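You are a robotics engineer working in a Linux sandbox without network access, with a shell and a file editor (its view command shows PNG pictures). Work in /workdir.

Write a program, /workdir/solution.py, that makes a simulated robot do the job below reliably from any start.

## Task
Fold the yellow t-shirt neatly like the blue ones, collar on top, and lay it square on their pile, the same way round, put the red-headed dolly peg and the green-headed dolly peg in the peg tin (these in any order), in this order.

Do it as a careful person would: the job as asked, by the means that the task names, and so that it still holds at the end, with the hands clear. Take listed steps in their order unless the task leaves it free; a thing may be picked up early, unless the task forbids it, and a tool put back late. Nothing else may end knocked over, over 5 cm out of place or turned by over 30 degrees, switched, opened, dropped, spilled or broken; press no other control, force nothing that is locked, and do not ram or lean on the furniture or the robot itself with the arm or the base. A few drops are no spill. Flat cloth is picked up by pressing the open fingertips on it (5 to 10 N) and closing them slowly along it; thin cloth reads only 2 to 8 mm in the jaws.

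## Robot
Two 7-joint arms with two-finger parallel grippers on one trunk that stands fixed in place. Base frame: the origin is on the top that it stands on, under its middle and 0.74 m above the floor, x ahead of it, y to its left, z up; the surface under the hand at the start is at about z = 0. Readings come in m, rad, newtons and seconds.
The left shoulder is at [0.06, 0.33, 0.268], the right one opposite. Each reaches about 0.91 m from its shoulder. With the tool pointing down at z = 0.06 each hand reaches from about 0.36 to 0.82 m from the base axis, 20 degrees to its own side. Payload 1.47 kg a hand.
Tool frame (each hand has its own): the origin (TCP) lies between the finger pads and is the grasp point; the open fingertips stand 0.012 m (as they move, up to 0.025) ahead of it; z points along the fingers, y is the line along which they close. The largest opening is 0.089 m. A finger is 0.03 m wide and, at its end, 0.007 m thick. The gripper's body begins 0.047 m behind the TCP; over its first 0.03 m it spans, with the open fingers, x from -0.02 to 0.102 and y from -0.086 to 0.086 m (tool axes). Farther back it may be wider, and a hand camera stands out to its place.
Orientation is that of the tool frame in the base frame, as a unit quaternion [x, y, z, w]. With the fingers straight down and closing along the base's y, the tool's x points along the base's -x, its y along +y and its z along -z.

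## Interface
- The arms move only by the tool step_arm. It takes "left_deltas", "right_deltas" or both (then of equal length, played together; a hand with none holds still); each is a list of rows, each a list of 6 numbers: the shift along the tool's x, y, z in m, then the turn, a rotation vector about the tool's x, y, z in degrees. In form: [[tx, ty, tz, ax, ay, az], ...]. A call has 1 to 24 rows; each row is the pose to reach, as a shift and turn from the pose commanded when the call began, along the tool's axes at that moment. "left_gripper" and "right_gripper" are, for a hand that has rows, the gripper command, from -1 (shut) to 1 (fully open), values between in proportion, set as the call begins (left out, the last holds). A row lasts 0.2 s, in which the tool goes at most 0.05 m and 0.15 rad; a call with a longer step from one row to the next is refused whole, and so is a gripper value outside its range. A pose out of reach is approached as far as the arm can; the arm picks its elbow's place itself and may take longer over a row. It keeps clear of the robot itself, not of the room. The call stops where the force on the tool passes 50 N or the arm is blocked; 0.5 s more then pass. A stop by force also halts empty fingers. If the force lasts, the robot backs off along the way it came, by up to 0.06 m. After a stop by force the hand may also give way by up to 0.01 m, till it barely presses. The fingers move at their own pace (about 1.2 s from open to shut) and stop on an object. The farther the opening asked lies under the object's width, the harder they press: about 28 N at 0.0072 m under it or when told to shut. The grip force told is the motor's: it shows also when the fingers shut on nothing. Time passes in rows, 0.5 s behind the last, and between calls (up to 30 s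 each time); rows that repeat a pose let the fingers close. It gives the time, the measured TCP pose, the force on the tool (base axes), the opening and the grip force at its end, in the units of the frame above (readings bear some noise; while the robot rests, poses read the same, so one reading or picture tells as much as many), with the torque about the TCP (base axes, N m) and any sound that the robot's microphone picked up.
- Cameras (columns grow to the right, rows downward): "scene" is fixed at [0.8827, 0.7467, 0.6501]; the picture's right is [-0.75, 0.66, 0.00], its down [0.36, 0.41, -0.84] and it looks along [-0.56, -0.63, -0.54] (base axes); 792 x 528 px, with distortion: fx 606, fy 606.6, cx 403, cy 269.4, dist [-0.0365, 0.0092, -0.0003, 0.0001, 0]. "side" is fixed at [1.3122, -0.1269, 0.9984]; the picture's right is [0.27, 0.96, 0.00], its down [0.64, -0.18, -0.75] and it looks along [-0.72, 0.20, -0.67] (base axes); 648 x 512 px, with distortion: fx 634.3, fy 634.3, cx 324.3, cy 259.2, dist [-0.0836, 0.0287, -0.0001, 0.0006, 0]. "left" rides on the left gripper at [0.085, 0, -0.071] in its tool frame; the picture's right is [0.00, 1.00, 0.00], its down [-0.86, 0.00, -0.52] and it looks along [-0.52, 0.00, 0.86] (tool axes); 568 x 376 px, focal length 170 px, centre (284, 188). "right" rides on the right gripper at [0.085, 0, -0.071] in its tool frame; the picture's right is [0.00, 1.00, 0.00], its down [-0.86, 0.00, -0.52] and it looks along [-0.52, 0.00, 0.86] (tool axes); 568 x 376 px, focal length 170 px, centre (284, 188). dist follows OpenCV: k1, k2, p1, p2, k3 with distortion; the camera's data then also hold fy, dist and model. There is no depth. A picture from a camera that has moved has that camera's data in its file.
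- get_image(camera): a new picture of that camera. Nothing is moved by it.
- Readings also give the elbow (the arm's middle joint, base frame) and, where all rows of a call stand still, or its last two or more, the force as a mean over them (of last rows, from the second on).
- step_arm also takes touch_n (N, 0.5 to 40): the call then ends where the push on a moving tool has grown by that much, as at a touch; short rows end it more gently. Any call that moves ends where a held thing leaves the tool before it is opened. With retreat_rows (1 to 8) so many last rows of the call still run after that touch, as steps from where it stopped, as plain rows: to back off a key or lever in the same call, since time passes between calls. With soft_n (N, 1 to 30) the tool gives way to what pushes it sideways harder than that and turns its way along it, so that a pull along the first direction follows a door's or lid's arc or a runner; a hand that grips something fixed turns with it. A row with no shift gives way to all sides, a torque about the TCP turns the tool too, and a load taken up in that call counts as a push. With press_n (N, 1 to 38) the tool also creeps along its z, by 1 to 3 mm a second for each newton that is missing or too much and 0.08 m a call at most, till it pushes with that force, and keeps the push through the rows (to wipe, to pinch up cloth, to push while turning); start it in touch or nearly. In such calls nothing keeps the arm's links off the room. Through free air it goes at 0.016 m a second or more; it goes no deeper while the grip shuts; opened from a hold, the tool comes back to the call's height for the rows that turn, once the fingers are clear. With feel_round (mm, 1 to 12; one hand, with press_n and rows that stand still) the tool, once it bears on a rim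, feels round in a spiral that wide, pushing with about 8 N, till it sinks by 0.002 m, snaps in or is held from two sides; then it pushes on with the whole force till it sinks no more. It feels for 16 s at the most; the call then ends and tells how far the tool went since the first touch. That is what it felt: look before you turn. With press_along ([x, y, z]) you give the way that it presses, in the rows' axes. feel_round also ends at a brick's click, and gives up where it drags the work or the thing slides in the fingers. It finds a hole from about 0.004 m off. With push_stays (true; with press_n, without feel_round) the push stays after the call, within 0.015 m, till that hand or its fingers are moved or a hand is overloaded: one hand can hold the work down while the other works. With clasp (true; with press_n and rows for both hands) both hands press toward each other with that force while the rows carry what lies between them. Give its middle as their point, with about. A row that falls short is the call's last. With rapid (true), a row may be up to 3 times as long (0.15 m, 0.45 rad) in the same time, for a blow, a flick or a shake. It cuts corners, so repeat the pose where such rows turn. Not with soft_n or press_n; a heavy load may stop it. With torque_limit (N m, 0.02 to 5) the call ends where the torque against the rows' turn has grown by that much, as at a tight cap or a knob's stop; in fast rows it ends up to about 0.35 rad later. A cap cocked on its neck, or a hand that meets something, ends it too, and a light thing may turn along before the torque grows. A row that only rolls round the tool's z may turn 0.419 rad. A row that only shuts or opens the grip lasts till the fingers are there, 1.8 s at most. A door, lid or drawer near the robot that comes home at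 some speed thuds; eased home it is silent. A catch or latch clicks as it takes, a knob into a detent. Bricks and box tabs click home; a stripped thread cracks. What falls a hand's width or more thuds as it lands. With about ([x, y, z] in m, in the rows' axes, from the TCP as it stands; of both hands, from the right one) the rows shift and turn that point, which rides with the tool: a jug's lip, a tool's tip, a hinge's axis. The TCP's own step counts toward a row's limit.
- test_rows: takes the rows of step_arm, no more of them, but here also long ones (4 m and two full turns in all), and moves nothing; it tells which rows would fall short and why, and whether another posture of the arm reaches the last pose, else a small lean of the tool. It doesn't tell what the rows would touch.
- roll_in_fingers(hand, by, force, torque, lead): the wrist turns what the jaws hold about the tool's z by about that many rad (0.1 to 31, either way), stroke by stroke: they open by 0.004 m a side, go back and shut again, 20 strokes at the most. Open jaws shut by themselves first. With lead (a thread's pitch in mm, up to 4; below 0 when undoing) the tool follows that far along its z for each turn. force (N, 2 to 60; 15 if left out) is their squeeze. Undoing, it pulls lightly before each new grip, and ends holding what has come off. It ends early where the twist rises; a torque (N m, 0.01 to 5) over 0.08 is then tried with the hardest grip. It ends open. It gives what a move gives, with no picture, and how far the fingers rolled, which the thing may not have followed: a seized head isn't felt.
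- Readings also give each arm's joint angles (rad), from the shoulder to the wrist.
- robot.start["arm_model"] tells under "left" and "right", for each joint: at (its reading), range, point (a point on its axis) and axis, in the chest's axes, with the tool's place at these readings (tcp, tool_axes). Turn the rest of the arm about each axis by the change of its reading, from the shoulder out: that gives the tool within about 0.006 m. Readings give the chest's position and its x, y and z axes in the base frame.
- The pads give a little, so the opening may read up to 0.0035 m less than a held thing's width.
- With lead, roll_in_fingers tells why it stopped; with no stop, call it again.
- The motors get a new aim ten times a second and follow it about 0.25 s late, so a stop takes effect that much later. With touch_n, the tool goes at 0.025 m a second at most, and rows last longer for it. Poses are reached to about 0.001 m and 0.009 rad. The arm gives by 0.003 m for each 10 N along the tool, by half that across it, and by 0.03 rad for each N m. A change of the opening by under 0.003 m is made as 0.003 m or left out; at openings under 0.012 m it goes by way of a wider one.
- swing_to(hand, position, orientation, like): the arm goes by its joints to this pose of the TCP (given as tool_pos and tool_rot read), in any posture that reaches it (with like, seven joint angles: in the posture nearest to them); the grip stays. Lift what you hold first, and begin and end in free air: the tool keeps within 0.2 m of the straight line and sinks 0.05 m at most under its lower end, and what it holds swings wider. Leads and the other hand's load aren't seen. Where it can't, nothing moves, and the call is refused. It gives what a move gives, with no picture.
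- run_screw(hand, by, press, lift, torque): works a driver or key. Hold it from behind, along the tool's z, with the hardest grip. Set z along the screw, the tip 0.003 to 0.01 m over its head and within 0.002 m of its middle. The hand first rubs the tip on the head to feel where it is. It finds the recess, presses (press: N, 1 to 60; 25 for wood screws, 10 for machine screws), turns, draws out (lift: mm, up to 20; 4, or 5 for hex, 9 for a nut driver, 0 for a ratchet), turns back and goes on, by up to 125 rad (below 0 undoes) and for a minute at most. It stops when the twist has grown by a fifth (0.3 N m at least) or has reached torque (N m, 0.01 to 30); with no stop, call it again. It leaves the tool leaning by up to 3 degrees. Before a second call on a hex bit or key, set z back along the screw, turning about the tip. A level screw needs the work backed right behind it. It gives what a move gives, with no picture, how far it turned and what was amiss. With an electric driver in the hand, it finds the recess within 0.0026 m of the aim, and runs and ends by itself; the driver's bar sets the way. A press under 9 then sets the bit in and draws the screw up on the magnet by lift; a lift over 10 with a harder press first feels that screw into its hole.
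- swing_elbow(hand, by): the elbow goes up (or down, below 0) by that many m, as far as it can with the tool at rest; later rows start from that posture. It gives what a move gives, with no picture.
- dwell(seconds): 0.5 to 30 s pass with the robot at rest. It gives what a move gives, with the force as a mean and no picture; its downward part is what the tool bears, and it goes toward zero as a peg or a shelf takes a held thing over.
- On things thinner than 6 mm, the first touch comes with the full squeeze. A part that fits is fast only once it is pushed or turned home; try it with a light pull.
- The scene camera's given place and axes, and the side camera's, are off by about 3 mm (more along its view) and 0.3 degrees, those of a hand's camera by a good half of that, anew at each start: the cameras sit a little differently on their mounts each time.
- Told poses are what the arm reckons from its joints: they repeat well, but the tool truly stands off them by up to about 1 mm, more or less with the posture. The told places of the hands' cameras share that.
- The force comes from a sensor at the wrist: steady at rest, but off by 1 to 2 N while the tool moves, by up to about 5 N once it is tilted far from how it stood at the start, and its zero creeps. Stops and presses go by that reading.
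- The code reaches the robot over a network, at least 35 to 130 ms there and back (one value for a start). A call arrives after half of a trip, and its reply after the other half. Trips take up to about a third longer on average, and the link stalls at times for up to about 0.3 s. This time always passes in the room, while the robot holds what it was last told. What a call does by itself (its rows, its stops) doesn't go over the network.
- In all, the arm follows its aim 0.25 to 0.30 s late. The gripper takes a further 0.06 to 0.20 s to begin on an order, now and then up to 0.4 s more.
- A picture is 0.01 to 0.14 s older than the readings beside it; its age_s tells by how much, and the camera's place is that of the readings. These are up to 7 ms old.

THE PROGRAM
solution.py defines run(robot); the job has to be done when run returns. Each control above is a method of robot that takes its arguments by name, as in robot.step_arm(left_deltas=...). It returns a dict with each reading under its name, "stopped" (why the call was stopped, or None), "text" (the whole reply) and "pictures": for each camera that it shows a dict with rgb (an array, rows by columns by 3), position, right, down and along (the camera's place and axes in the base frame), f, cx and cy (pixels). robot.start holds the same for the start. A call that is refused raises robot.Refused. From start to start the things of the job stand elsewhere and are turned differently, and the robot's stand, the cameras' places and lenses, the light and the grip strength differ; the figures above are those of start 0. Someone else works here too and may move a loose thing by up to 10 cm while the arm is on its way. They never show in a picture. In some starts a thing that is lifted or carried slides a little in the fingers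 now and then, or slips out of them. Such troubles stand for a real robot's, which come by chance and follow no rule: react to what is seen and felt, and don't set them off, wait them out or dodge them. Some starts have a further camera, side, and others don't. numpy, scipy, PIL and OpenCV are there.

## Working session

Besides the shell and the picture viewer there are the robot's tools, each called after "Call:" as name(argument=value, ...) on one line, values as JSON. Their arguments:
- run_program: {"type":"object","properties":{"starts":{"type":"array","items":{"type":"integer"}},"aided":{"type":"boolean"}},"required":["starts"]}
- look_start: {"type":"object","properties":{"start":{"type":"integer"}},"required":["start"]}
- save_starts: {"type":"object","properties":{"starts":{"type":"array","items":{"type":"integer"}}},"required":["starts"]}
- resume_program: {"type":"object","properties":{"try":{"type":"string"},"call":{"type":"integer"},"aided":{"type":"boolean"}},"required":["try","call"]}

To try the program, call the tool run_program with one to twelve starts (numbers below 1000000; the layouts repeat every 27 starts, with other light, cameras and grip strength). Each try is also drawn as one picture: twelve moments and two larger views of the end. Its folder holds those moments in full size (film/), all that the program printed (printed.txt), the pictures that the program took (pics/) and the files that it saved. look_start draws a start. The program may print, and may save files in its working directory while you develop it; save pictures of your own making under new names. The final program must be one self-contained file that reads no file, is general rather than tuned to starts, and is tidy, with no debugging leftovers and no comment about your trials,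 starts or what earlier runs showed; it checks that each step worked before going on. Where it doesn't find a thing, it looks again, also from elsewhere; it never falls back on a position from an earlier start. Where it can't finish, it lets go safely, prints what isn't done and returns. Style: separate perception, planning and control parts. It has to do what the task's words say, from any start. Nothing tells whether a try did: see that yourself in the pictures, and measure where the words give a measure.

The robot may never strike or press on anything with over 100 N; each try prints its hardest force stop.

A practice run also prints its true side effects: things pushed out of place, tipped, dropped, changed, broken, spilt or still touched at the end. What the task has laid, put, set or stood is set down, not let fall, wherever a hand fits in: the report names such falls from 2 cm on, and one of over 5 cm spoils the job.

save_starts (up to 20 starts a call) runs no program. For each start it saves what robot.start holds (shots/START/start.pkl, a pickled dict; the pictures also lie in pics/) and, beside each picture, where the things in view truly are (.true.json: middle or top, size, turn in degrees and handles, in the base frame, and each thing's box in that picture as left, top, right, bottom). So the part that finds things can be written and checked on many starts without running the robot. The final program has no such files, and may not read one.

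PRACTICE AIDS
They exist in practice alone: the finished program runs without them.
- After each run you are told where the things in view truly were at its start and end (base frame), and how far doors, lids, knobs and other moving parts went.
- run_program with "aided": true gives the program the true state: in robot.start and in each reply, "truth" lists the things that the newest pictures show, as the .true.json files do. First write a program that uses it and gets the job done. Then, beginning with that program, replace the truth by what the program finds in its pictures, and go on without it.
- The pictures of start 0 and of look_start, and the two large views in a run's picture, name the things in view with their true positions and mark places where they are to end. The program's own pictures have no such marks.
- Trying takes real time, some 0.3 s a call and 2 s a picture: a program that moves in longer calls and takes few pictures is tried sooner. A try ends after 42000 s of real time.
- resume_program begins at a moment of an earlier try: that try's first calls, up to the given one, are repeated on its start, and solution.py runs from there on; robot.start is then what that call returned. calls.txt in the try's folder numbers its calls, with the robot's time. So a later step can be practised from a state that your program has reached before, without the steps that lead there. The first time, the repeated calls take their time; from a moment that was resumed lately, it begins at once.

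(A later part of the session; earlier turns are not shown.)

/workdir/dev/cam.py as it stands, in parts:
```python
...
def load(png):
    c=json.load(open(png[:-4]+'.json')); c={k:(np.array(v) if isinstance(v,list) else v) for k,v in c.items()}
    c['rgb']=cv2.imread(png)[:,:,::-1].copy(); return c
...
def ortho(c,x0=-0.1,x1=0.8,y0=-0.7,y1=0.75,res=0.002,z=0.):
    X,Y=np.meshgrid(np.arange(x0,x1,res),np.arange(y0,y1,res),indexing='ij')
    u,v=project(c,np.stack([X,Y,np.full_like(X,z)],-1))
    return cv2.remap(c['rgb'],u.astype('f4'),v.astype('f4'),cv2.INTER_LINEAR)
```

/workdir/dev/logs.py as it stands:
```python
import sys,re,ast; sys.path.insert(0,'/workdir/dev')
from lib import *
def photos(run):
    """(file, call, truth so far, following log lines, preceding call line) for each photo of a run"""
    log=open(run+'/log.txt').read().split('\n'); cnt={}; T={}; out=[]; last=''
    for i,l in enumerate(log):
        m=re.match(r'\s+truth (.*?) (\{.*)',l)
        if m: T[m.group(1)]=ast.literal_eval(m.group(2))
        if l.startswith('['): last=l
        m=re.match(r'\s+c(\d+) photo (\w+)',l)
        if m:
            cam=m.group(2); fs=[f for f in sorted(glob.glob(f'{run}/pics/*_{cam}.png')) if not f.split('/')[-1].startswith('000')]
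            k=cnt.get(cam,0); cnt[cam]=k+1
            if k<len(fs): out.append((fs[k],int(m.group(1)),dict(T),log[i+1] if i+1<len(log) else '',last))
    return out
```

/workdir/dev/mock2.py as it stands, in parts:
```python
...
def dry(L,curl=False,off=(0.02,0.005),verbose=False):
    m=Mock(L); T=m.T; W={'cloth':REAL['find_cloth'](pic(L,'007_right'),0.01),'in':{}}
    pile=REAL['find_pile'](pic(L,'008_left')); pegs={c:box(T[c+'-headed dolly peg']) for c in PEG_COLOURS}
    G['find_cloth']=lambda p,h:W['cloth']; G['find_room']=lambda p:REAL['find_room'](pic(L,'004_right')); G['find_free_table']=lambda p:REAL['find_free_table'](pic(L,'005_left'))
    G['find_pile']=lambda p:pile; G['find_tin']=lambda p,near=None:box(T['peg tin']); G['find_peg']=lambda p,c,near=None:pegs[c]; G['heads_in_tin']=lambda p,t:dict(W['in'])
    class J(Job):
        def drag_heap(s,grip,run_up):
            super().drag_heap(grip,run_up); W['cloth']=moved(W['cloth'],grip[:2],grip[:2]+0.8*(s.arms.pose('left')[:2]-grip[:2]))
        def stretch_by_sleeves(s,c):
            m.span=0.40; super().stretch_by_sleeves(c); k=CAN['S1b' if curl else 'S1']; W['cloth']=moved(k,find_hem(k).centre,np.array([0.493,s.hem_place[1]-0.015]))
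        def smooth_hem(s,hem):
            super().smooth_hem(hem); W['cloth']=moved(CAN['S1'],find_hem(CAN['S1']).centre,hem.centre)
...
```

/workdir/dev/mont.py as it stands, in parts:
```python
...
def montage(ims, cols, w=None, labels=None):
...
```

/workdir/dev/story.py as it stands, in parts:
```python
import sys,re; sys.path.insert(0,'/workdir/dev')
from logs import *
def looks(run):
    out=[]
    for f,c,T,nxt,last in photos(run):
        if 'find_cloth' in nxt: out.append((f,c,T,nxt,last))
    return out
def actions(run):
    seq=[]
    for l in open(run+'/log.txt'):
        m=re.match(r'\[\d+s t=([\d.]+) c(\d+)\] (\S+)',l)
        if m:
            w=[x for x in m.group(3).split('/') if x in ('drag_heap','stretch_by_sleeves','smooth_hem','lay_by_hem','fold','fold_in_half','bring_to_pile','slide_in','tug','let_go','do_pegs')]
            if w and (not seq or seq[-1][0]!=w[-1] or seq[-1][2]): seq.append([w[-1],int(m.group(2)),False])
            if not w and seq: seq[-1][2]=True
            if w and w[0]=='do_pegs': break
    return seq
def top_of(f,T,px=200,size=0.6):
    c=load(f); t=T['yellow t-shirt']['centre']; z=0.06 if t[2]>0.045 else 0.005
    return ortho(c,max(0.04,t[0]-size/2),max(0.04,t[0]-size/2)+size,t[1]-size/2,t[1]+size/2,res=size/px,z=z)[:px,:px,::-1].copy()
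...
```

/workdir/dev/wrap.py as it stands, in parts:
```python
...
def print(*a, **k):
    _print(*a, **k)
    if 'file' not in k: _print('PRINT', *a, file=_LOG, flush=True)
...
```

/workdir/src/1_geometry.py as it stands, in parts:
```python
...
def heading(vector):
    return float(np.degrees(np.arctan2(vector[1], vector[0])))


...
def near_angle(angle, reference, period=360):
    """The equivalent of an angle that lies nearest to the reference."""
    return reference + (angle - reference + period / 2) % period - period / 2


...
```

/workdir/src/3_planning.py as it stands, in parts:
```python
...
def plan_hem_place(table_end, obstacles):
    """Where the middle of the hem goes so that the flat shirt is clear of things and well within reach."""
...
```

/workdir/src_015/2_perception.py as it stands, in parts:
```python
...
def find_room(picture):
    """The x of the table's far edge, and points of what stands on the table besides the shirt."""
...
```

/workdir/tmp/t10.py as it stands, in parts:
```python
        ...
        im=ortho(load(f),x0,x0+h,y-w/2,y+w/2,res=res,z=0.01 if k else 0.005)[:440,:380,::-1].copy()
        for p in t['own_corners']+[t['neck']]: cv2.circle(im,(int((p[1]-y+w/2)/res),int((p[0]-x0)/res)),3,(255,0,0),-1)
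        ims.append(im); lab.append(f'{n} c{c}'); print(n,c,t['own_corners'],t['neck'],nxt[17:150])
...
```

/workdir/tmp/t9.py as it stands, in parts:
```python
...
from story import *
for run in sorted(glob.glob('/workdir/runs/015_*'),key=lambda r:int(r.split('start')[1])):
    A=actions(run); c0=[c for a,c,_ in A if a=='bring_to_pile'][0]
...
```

View /workdir/tmp/a.png

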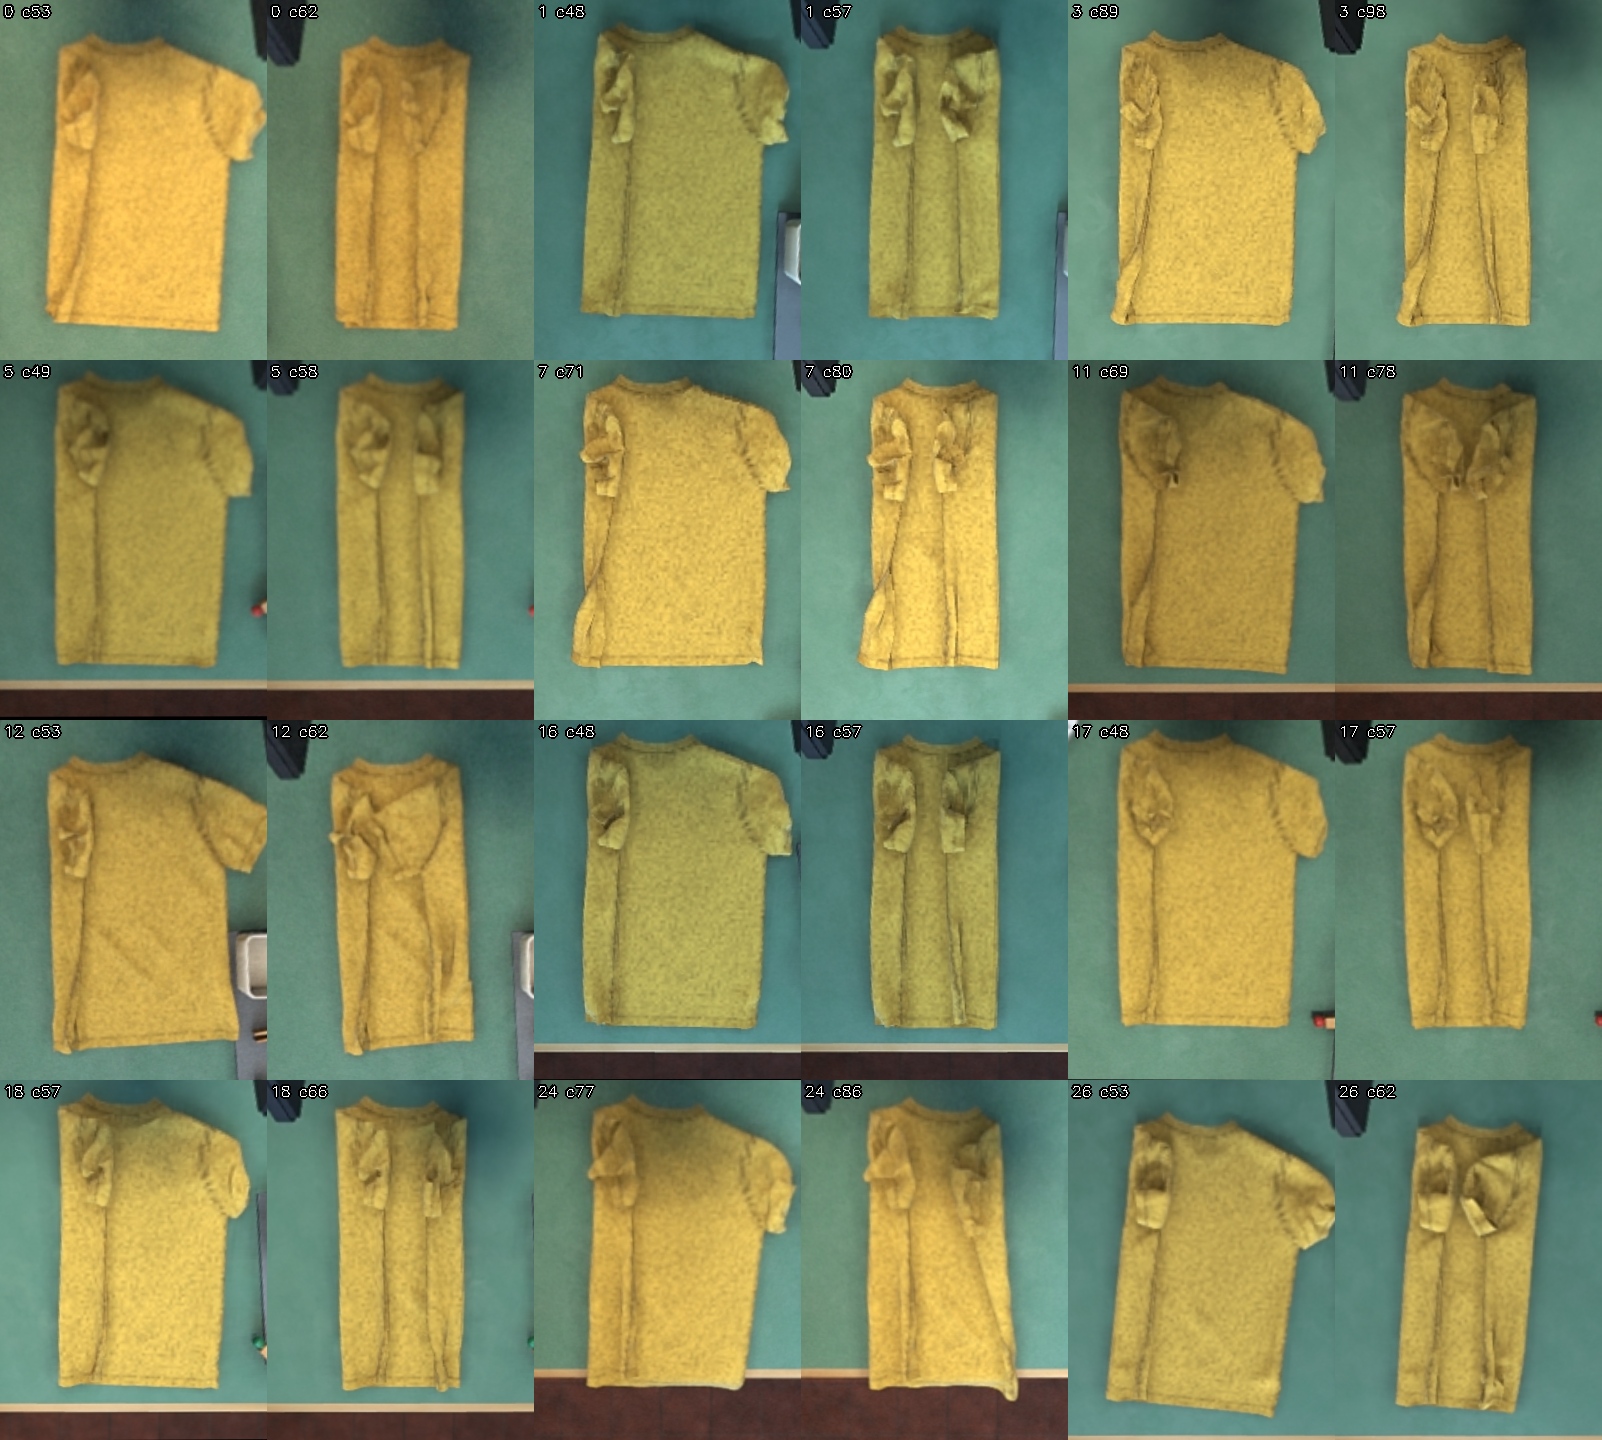

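```bash
cd /workdir; cat > /tmp/v.py <<'E'
import sys; sys.path.insert(0,'/workdir/dev')
from story import *
runs=sorted(glob.glob(f'/workdir/runs/015_*'),key=lambda r:int(r.split('start')[1]))
ims=[];lab=[]
for run in runs:
    A=actions(run); n=run.split('start')[1]; L=looks(run)
    c0=[c for a,c,_ in A if a=='fold'][0]
    cl=[c for a,c,_ in A if a=='lay_by_hem' and c<c0][-1]
    for f,c,T,nxt,last in ([x for x in L if x[1]<cl][-1],[x for x in L if x[1]>cl][0]):
        t=T['yellow t-shirt']; h=np.mean(t['own_corners'][:2],axis=0)
        im=ortho(load(f),h[0]-0.12,h[0]+0.04,h[1]-0.2,h[1]+0.2,res=0.001,z=0.005)[:160,:400,::-1].copy()
        ims.append(im); lab.append(f'{n} c{c} w{np.linalg.norm(np.subtract(*t["own_corners"][:2])):.3f}')
cv2.imwrite('/workdir/tmp/a.png',montage(ims,4,None,lab))
ims=[];lab=[]
for L in range(27):
    p=pic(L,'004_right'); te,ob=find_room(p); hp=plan_hem_place(te,ob)
    im=ortho(p,0.05,0.75,-0.45,0.35,res=0.003,z=0)[:,:,::-1].copy()
    P=lambda x,y:(int((y+0.45)/0.003),int((x-0.05)/0.003))
    cv2.rectangle(im,P(hp[0]-0.437,hp[1]-0.16),P(hp[0],hp[1]+0.16),(255,255,255),1)
    cv2.rectangle(im,P(hp[0]-0.40,hp[1]-0.205),P(hp[0]-0.24,hp[1]+0.205),(255,255,255),1)
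    for q in ob[::3]: im[min(P(*q)[1],im.shape[0]-1),np.clip(P(*q)[0],0,im.shape[1]-1)]=(0,0,255)
    ims.append(im); lab.append(L)
cv2.imwrite('/workdir/tmp/b.png',montage(ims,6,None,lab))
E
python3 /tmp/v.py
```

```text
(no output)
```

View /workdir/tmp/a.png

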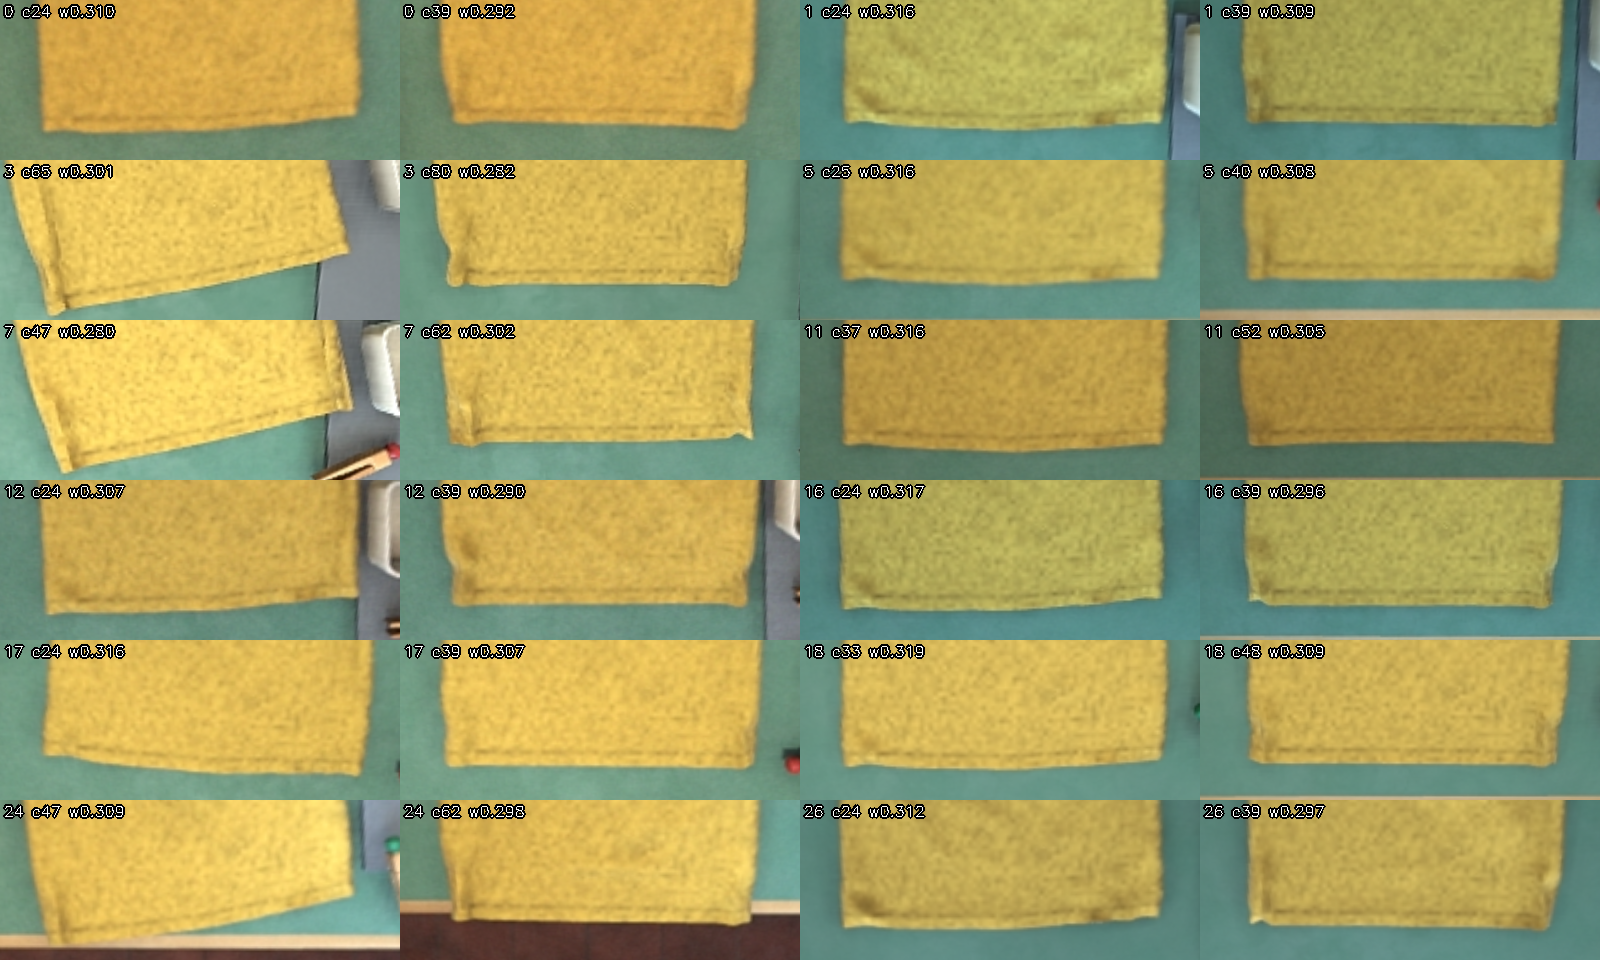

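View /workdir/tmp/b.png

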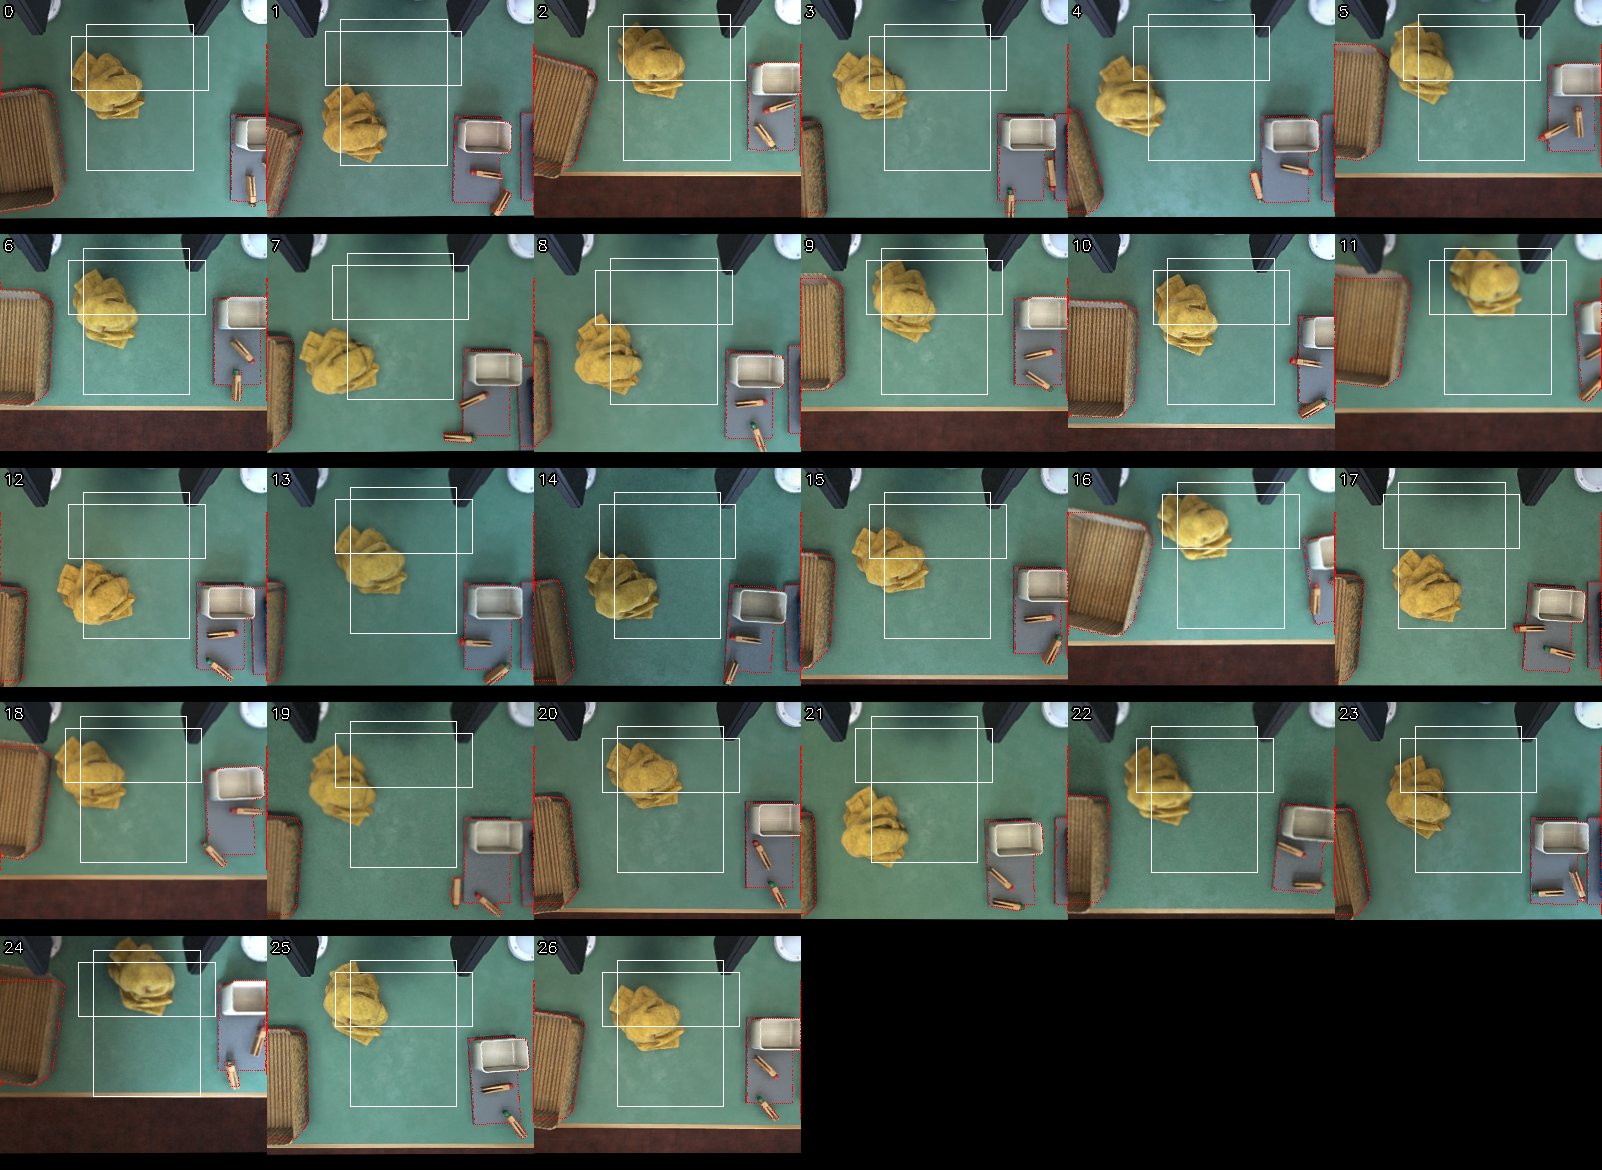

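```bash
cd /workdir; cat > /tmp/v.py <<'E'
import sys; sys.path.insert(0,'/workdir/dev')
from story import *
runs=sorted(glob.glob(f'/workdir/runs/015_*'),key=lambda r:int(r.split('start')[1]))
for run in runs:
    A=actions(run); n=run.split('start')[1]; L=looks(run)
    te,ob=find_room(load(sorted(glob.glob(run+'/pics/*_right.png'))[1])); hp=plan_hem_place(te,ob)
    c0=[c for a,c,_ in A if a=='fold'][0]
    cs=[c for a,c,_ in A if a=='stretch_by_sleeves' and c<c0][-1]; cl=[c for a,c,_ in A if a=='lay_by_hem' and c<c0][-1]
    s1=[x for x in L if x[1]>cs+3][0][2]['yellow t-shirt']; s2=[x for x in L if x[1]>cl][0][2]['yellow t-shirt']
    f=lambda t:(np.mean(t['own_corners'][:2],axis=0)[:2],np.subtract(*t['own_corners'][:2]))
    print(n,'plan',hp.round(3),'S1 hem x %.3f dy %.3f ang %.0f'%(f(s1)[0][0],f(s1)[0][1]-hp[1],near_angle(heading(f(s1)[1]),90,180)-90),'S2',(f(s2)[0]-hp).round(3),'neck',np.round(s2['neck'][:2],3))
E
python3 /tmp/v.py; grep -n "c5[3-6]\]\|PRINT" runs/015_start11/log.txt | cut -c1-200; grep -n "c\(18\|17\|16\)\]" runs/015_start11/log.txt | cut -c1-300;  grep -n "c4[0-3]\]" runs/015_start24/log.txt | cut -c1-200; grep -h "PRINT" runs/015_*/log.txt | sort | uniq -c | sort -rn | cut -c1-250
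```

```text
0 plan [ 0.56 -0.03] S1 hem x 0.502 dy 0.016 ang 3 S2 [-0.001  0.002] neck [ 0.136 -0.033]
1 plan [ 0.545 -0.07 ] S1 hem x 0.505 dy 0.005 ang -0 S2 [ 0.001 -0.   ] neck [ 0.123 -0.077]
3 plan [ 0.56 -0.05] S1 hem x 0.509 dy 0.039 ang 8 S2 [-0.002 -0.001] neck [ 0.135 -0.068]
5 plan [ 0.53 -0.04] S1 hem x 0.520 dy -0.006 ang -0 S2 [0. 0.] neck [ 0.106 -0.035]
7 plan [ 0.53 -0.04] S1 hem x 0.500 dy 0.031 ang 9 S2 [0.003 0.002] neck [ 0.109 -0.06 ]
11 plan [0.53 0.04] S1 hem x 0.515 dy 0.001 ang -0 S2 [-0.002  0.004] neck [0.108 0.039]
12 plan [ 0.56 -0.04] S1 hem x 0.524 dy 0.021 ang 3 S2 [-0.004 -0.002] neck [ 0.132 -0.047]
16 plan [0.53 0.04] S1 hem x 0.510 dy 0.015 ang 2 S2 [-0.    -0.001] neck [0.107 0.036]
17 plan [ 0.53 -0.1 ] S1 hem x 0.516 dy -0.017 ang -4 S2 [-0.002 -0.003] neck [ 0.103 -0.099]
18 plan [ 0.53 -0.05] S1 hem x 0.522 dy 0.009 ang 1 S2 [-0.002 -0.002] neck [ 0.106 -0.046]
24 plan [ 0.53 -0.02] S1 hem x 0.493 dy 0.064 ang 11 S2 [0.003 0.002] neck [ 0.109 -0.023]
26 plan [ 0.56 -0.04] S1 hem x 0.504 dy 0.011 ang 2 S2 [-0.004 -0.   ] neck [ 0.135 -0.036]
33:PRINT A move on the shirt failed: a hand cannot reach its place
87:[2676s t=79.8 c53] fold_side/fold/pinch/press l:[ 0.503 -0.098  0.032] F[0.  0.2 0.4] w29.6 r:[ 0.203 -0.155  0.036] F[-2.9  0.4 17.7] w32.0 
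88:[2712s t=81.0 c54] fold_side/fold/pinch/press/stay l:[ 0.504 -0.098  0.027] F[-1.3  1.5  7.3] w30.0 r:[ 0.203 -0.155  0.038] F[-2.2  2.3  8.2] w30.4 
89:[2842s t=84.2 c55] fold_side/fold/pinch/stay l:[ 0.505 -0.098  0.027] F[0.2 0.7 5.6] w4.4 r:[ 0.202 -0.156  0.036] F[-0.1  0.3  0.1] w0.0 
90:PRINT A move on the shirt failed: the cloth is not in the jaws
91:[2870s t=85.0 c56] fold_side/let_go l:[ 0.504 -0.097  0.027] F[ 0.9 -0.1  2.9] w4.0 r:[ 0.202 -0.156  0.036] F[0.  0.3 0.1] w0.0 
171:PRINT shirt given up Enough()
222:PRINT Done: the yellow shirt lies folded on the pile, and both pegs are in the tin.
31:[503s t=25.5 c17] stretch_by_sleeves/far_tip l:[0.398 0.134 0.041] F[ 0.  -0.2  0. ] w4.0 r:[ 0.203 -0.06   0.272] F[-0.1  0.1  0.3] w88.8 
34:[554s t=26.3 c18] let_go l:[0.398 0.135 0.041] F[ 0.   0.  -0.1] w4.0 r:[ 0.203 -0.06   0.272] F[-0.1  0.1  0.3] w88.8 
67:[2308s t=57.7 c40] lay_by_hem/pinch/press l:[0.448 0.178 0.034] F[-1.3  0.3  8.3] w30.0 r:[ 0.501 -0.096  0.032] F[0.2 0.  0.2] w30.4 
68:[2366s t=58.9 c41] lay_by_hem/pinch/press/stay l:[0.448 0.178 0.034] F[-0.9  0.4  7.5] w30.0 r:[ 0.502 -0.096  0.026] F[-1.  -0.3  5.4] w30.4 
69:[2496s t=61.5 c42] lay_by_hem/pinch/stay l:[0.446 0.178 0.031] F[-0.1  0.2  0.2] w0.0 r:[ 0.503 -0.096  0.027] F[-0.2  0.3  4.9] w2.8 
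71:[2526s t=62.2 c43] let_go l:[0.446 0.178 0.031] F[-0.1  0.2  0.1] w0.0 r:[ 0.502 -0.096  0.027] F[0.  0.2 2.5] w2.8 
     12 PRINT shirt given up Enough()
      9 PRINT Done: the yellow shirt lies folded on the pile, and both pegs are in the tin.
      5 PRINT A try with the green peg failed: the green peg cannot be found
      5 PRINT A move on the shirt failed: the cloth is not in the jaws
      4 PRINT A try with the red peg failed: the red peg cannot be found
      4 PRINT A try with the red peg failed: it is no longer where it was seen
      3 PRINT A try with the green peg failed: the fingers met something on the way down
      2 PRINT time cap
      2 PRINT A move on the shirt failed: a hand cannot reach its place
      1 PRINT Not done: the pegs are not both in the tin (not in the tin: the red peg).
      1 PRINT A try with the red peg failed: the fingers met something on the way down
      1 PRINT A move on the shirt failed: stopped in row 11 (left hand): the force on the tool passed its limit at 58 N (the readings are from after the stop); the commanded pose is now the measured one
      1 PRINT A move on the shirt failed: stopped in row 10 (right hand): the held thing left the tool; the commanded pose is now the measured one
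      1 PRINT A move on the shirt failed: stopped in row 10 (left hand): the held thing left the tool; the commanded pose is now the measured one
```

```bash
cd /workdir; grep -h "fold_side/fold/f/carry_cloth\|fold_side/fold/carry_cloth" runs/015_*/log.txt | cut -d' ' -f4- | cut -c1-170; grep -h "fold_in_half.*carry_cloth" runs/015_*/log.txt | cut -d' ' -f4- | cut -c1-170
```

```text
fold_side/fold/f/carry_cloth l:[ 0.532 -0.123  0.039] F[0.1 0.1 0.2] w2.8 r:[ 0.233 -0.077  0.04 ] F[-0.3 -0.2  0.6] w2.5 
fold_side/fold/f/carry_cloth l:[ 0.238 -0.031  0.04 ] F[ 0.2 -0.1  0.6] w4.0 r:[ 0.542 -0.     0.039] F[ 0.1 -0.2  0.3] w2.5 
fold_side/fold/f/carry_cloth l:[ 0.519 -0.157  0.039] F[0.1 0.1 1. ] w3.6 r:[ 0.218 -0.121  0.041] F[-0.1  0.   0.8] w4.0 
fold_side/fold/f/carry_cloth l:[ 0.222 -0.05   0.041] F[0.1 0.  0.7] w5.3 r:[ 0.524 -0.022  0.04 ] F[-0.2  0.2 -0.3] w2.3 
fold_side/fold/f/carry_cloth l:[ 0.507 -0.053  0.039] F[-0.1 -0.1  0.4] w4.0 r:[ 0.21  -0.001  0.04 ] F[ 0.  -0.1  0.6] w3.6 
fold_side/fold/f/carry_cloth l:[0.217 0.053 0.041] F[ 0.2 -0.1  0.1] w3.2 r:[0.514 0.08  0.04 ] F[-0.1  0.   0. ] w2.4 
fold_side/fold/f/carry_cloth l:[ 0.54  -0.113  0.039] F[0.1 0.  0.2] w3.9 r:[ 0.235 -0.084  0.042] F[ 0.  -0.1  0.9] w3.6 
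fold_side/fold/f/carry_cloth l:[ 0.24  -0.072  0.041] F[-0.1  0.2  0.1] w2.8 r:[0.538 0.021 0.04 ] F[ 0.1 -0.5  1. ] w3.1 
fold_side/fold/f/carry_cloth l:[ 0.505 -0.05   0.039] F[-0.8  0.   0.5] w3.6 r:[ 0.201 -0.018  0.04 ] F[ 0.3 -0.2  0. ] w4.8 
fold_side/fold/f/carry_cloth l:[0.209 0.046 0.041] F[-0.2  0.4  0.9] w3.6 r:[0.511 0.081 0.04 ] F[-0.2  0.2  0.6] w3.6 
fold_side/fold/f/carry_cloth l:[ 0.502 -0.174  0.038] F[-0.2 -0.2  0.2] w4.3 r:[ 0.205 -0.132  0.04 ] F[0.  0.  0.5] w2.4 
fold_side/fold/f/carry_cloth l:[ 0.202 -0.095  0.04 ] F[0.2 0.  0.8] w4.1 r:[ 0.509 -0.063  0.039] F[-0.7  0.4  1. ] w3.2 
fold_side/fold/f/carry_cloth l:[ 0.503 -0.105  0.039] F[-0.4  0.   0.4] w3.2 r:[ 0.207 -0.071  0.04 ] F[-0.6  0.4  1. ] w3.6 
fold_side/fold/f/carry_cloth l:[0.211 0.004 0.041] F[-0.1  0.1  0.5] w2.9 r:[0.51  0.024 0.039] F[-0.7  0.3  0.4] w2.9 
fold_side/fold/f/carry_cloth l:[ 0.495 -0.097  0.038] F[-0.1  0.   0.4] w3.2 r:[ 0.208 -0.082  0.04 ] F[0.  0.1 0.4] w4.0 
fold_side/fold/f/carry_cloth l:[0.201 0.006 0.04 ] F[-0.3  0.1  0.2] w2.8 r:[0.492 0.076 0.039] F[-0.2  0.1 -0.1] w2.4 
fold_side/fold/f/carry_cloth l:[ 0.528 -0.139  0.039] F[ 0.  -0.3  0.5] w3.1 r:[ 0.234 -0.086  0.04 ] F[-0.1 -0.1  0.4] w3.7 
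fold_side/fold/f/carry_cloth l:[ 0.239 -0.049  0.041] F[ 0.1 -0.2  0.2] w4.4 r:[ 0.544 -0.023  0.039] F[-0.1  0.4  0.2] w2.7 
fold_side/fold/f/carry_cloth l:[ 0.533 -0.164  0.04 ] F[-0.4  0.3  0. ] w4.0 r:[ 0.232 -0.118  0.041] F[0.5 0.3 0.7] w3.2 
fold_side/fold/f/carry_cloth l:[ 0.233 -0.057  0.041] F[-0.1  0.3  0.3] w4.0 r:[ 0.535 -0.017  0.039] F[0.3 0.4 0.6] w3.6 
fold_side/fold/f/carry_cloth l:[ 0.501 -0.094  0.038] F[0. 0. 0.] w3.7 r:[ 0.206 -0.054  0.04 ] F[ 0.1 -0.6 -0.2] w2.2 
fold_side/fold/f/carry_cloth l:[ 0.206 -0.008  0.04 ] F[0.3 0.  0.2] w3.0 r:[0.508 0.021 0.04 ] F[ 0.4 -0.4 -0.4] w3.7 
fold_side/fold/f/carry_cloth l:[ 0.505 -0.157  0.039] F[-0.6 -0.3 -0.2] w4.4 r:[ 0.209 -0.118  0.04 ] F[ 0.1  0.  -0.3] w3.2 
fold_side/fold/f/carry_cloth l:[ 0.208 -0.051  0.04 ] F[ 0.2 -0.5  0.7] w3.2 r:[ 0.508 -0.014  0.039] F[-0.4  0.1  0.3] w3.2 
fold_in_half/f/carry_cloth l:[0.597 0.032 0.037] F[-0.1 -0.4  1.5] w2.8 r:[ 0.593 -0.117  0.036] F[-0.8  0.8  0.6] w4.0 
fold_in_half/f/carry_cloth l:[ 0.575 -0.005  0.037] F[ 0.3 -0.9  1.8] w1.7 r:[ 0.575 -0.153  0.039] F[0.  0.3 1.8] w3.6 
fold_in_half/f/carry_cloth l:[0.576 0.085 0.038] F[ 0.1 -0.5  1.1] w4.0 r:[ 0.567 -0.062  0.037] F[-0.3  0.2  0.8] w3.2 
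fold_in_half/f/carry_cloth l:[0.576 0.074 0.037] F[ 0.4 -0.4  0.8] w2.5 r:[ 0.592 -0.075  0.037] F[-0.2 -0.2  1.5] w3.6 
fold_in_half/f/carry_cloth l:[0.562 0.114 0.037] F[ 0.5 -0.8  2. ] w3.6 r:[ 0.562 -0.033  0.036] F[-0.6  0.7  2.6] w4.1 
fold_in_half/f/carry_cloth l:[ 0.556 -0.026  0.038] F[-0.8  0.   2.9] w4.1 r:[ 0.558 -0.171  0.039] F[-0.2  0.5  1.5] w2.8 
fold_in_half/f/carry_cloth l:[0.565 0.034 0.037] F[ 0.  -0.5  0.5] w2.9 r:[ 0.564 -0.114  0.036] F[-0.6  0.   0.1] w2.9 
fold_in_half/f/carry_cloth l:[0.573 0.041 0.035] F[-0.2 -0.7 -0.4] w2.8 r:[ 0.58  -0.105  0.034] F[-0.4  0.5  0.4] w4.4 
fold_in_half/f/carry_cloth l:[0.599 0.002 0.038] F[ 0.  -0.8  1.8] w3.1 r:[ 0.588 -0.146  0.037] F[0.3 0.2 1. ] w3.7 
fold_in_half/f/carry_cloth l:[0.58  0.004 0.038] F[-0.5  0.   0.6] w3.2 r:[ 0.579 -0.141  0.036] F[0.6 0.6 0.8] w3.2 
fold_in_half/f/carry_cloth l:[0.561 0.029 0.036] F[-0.1 -0.4  1.7] w3.0 r:[ 0.556 -0.12   0.036] F[-0.1 -0.3  0.4] w3.3 
fold_in_half/f/carry_cloth l:[0.567 0.02  0.038] F[ 0.1 -1.2  1.4] w3.6 r:[ 0.569 -0.129  0.037] F[-0.5  0.5  1.3] w3.2 
```

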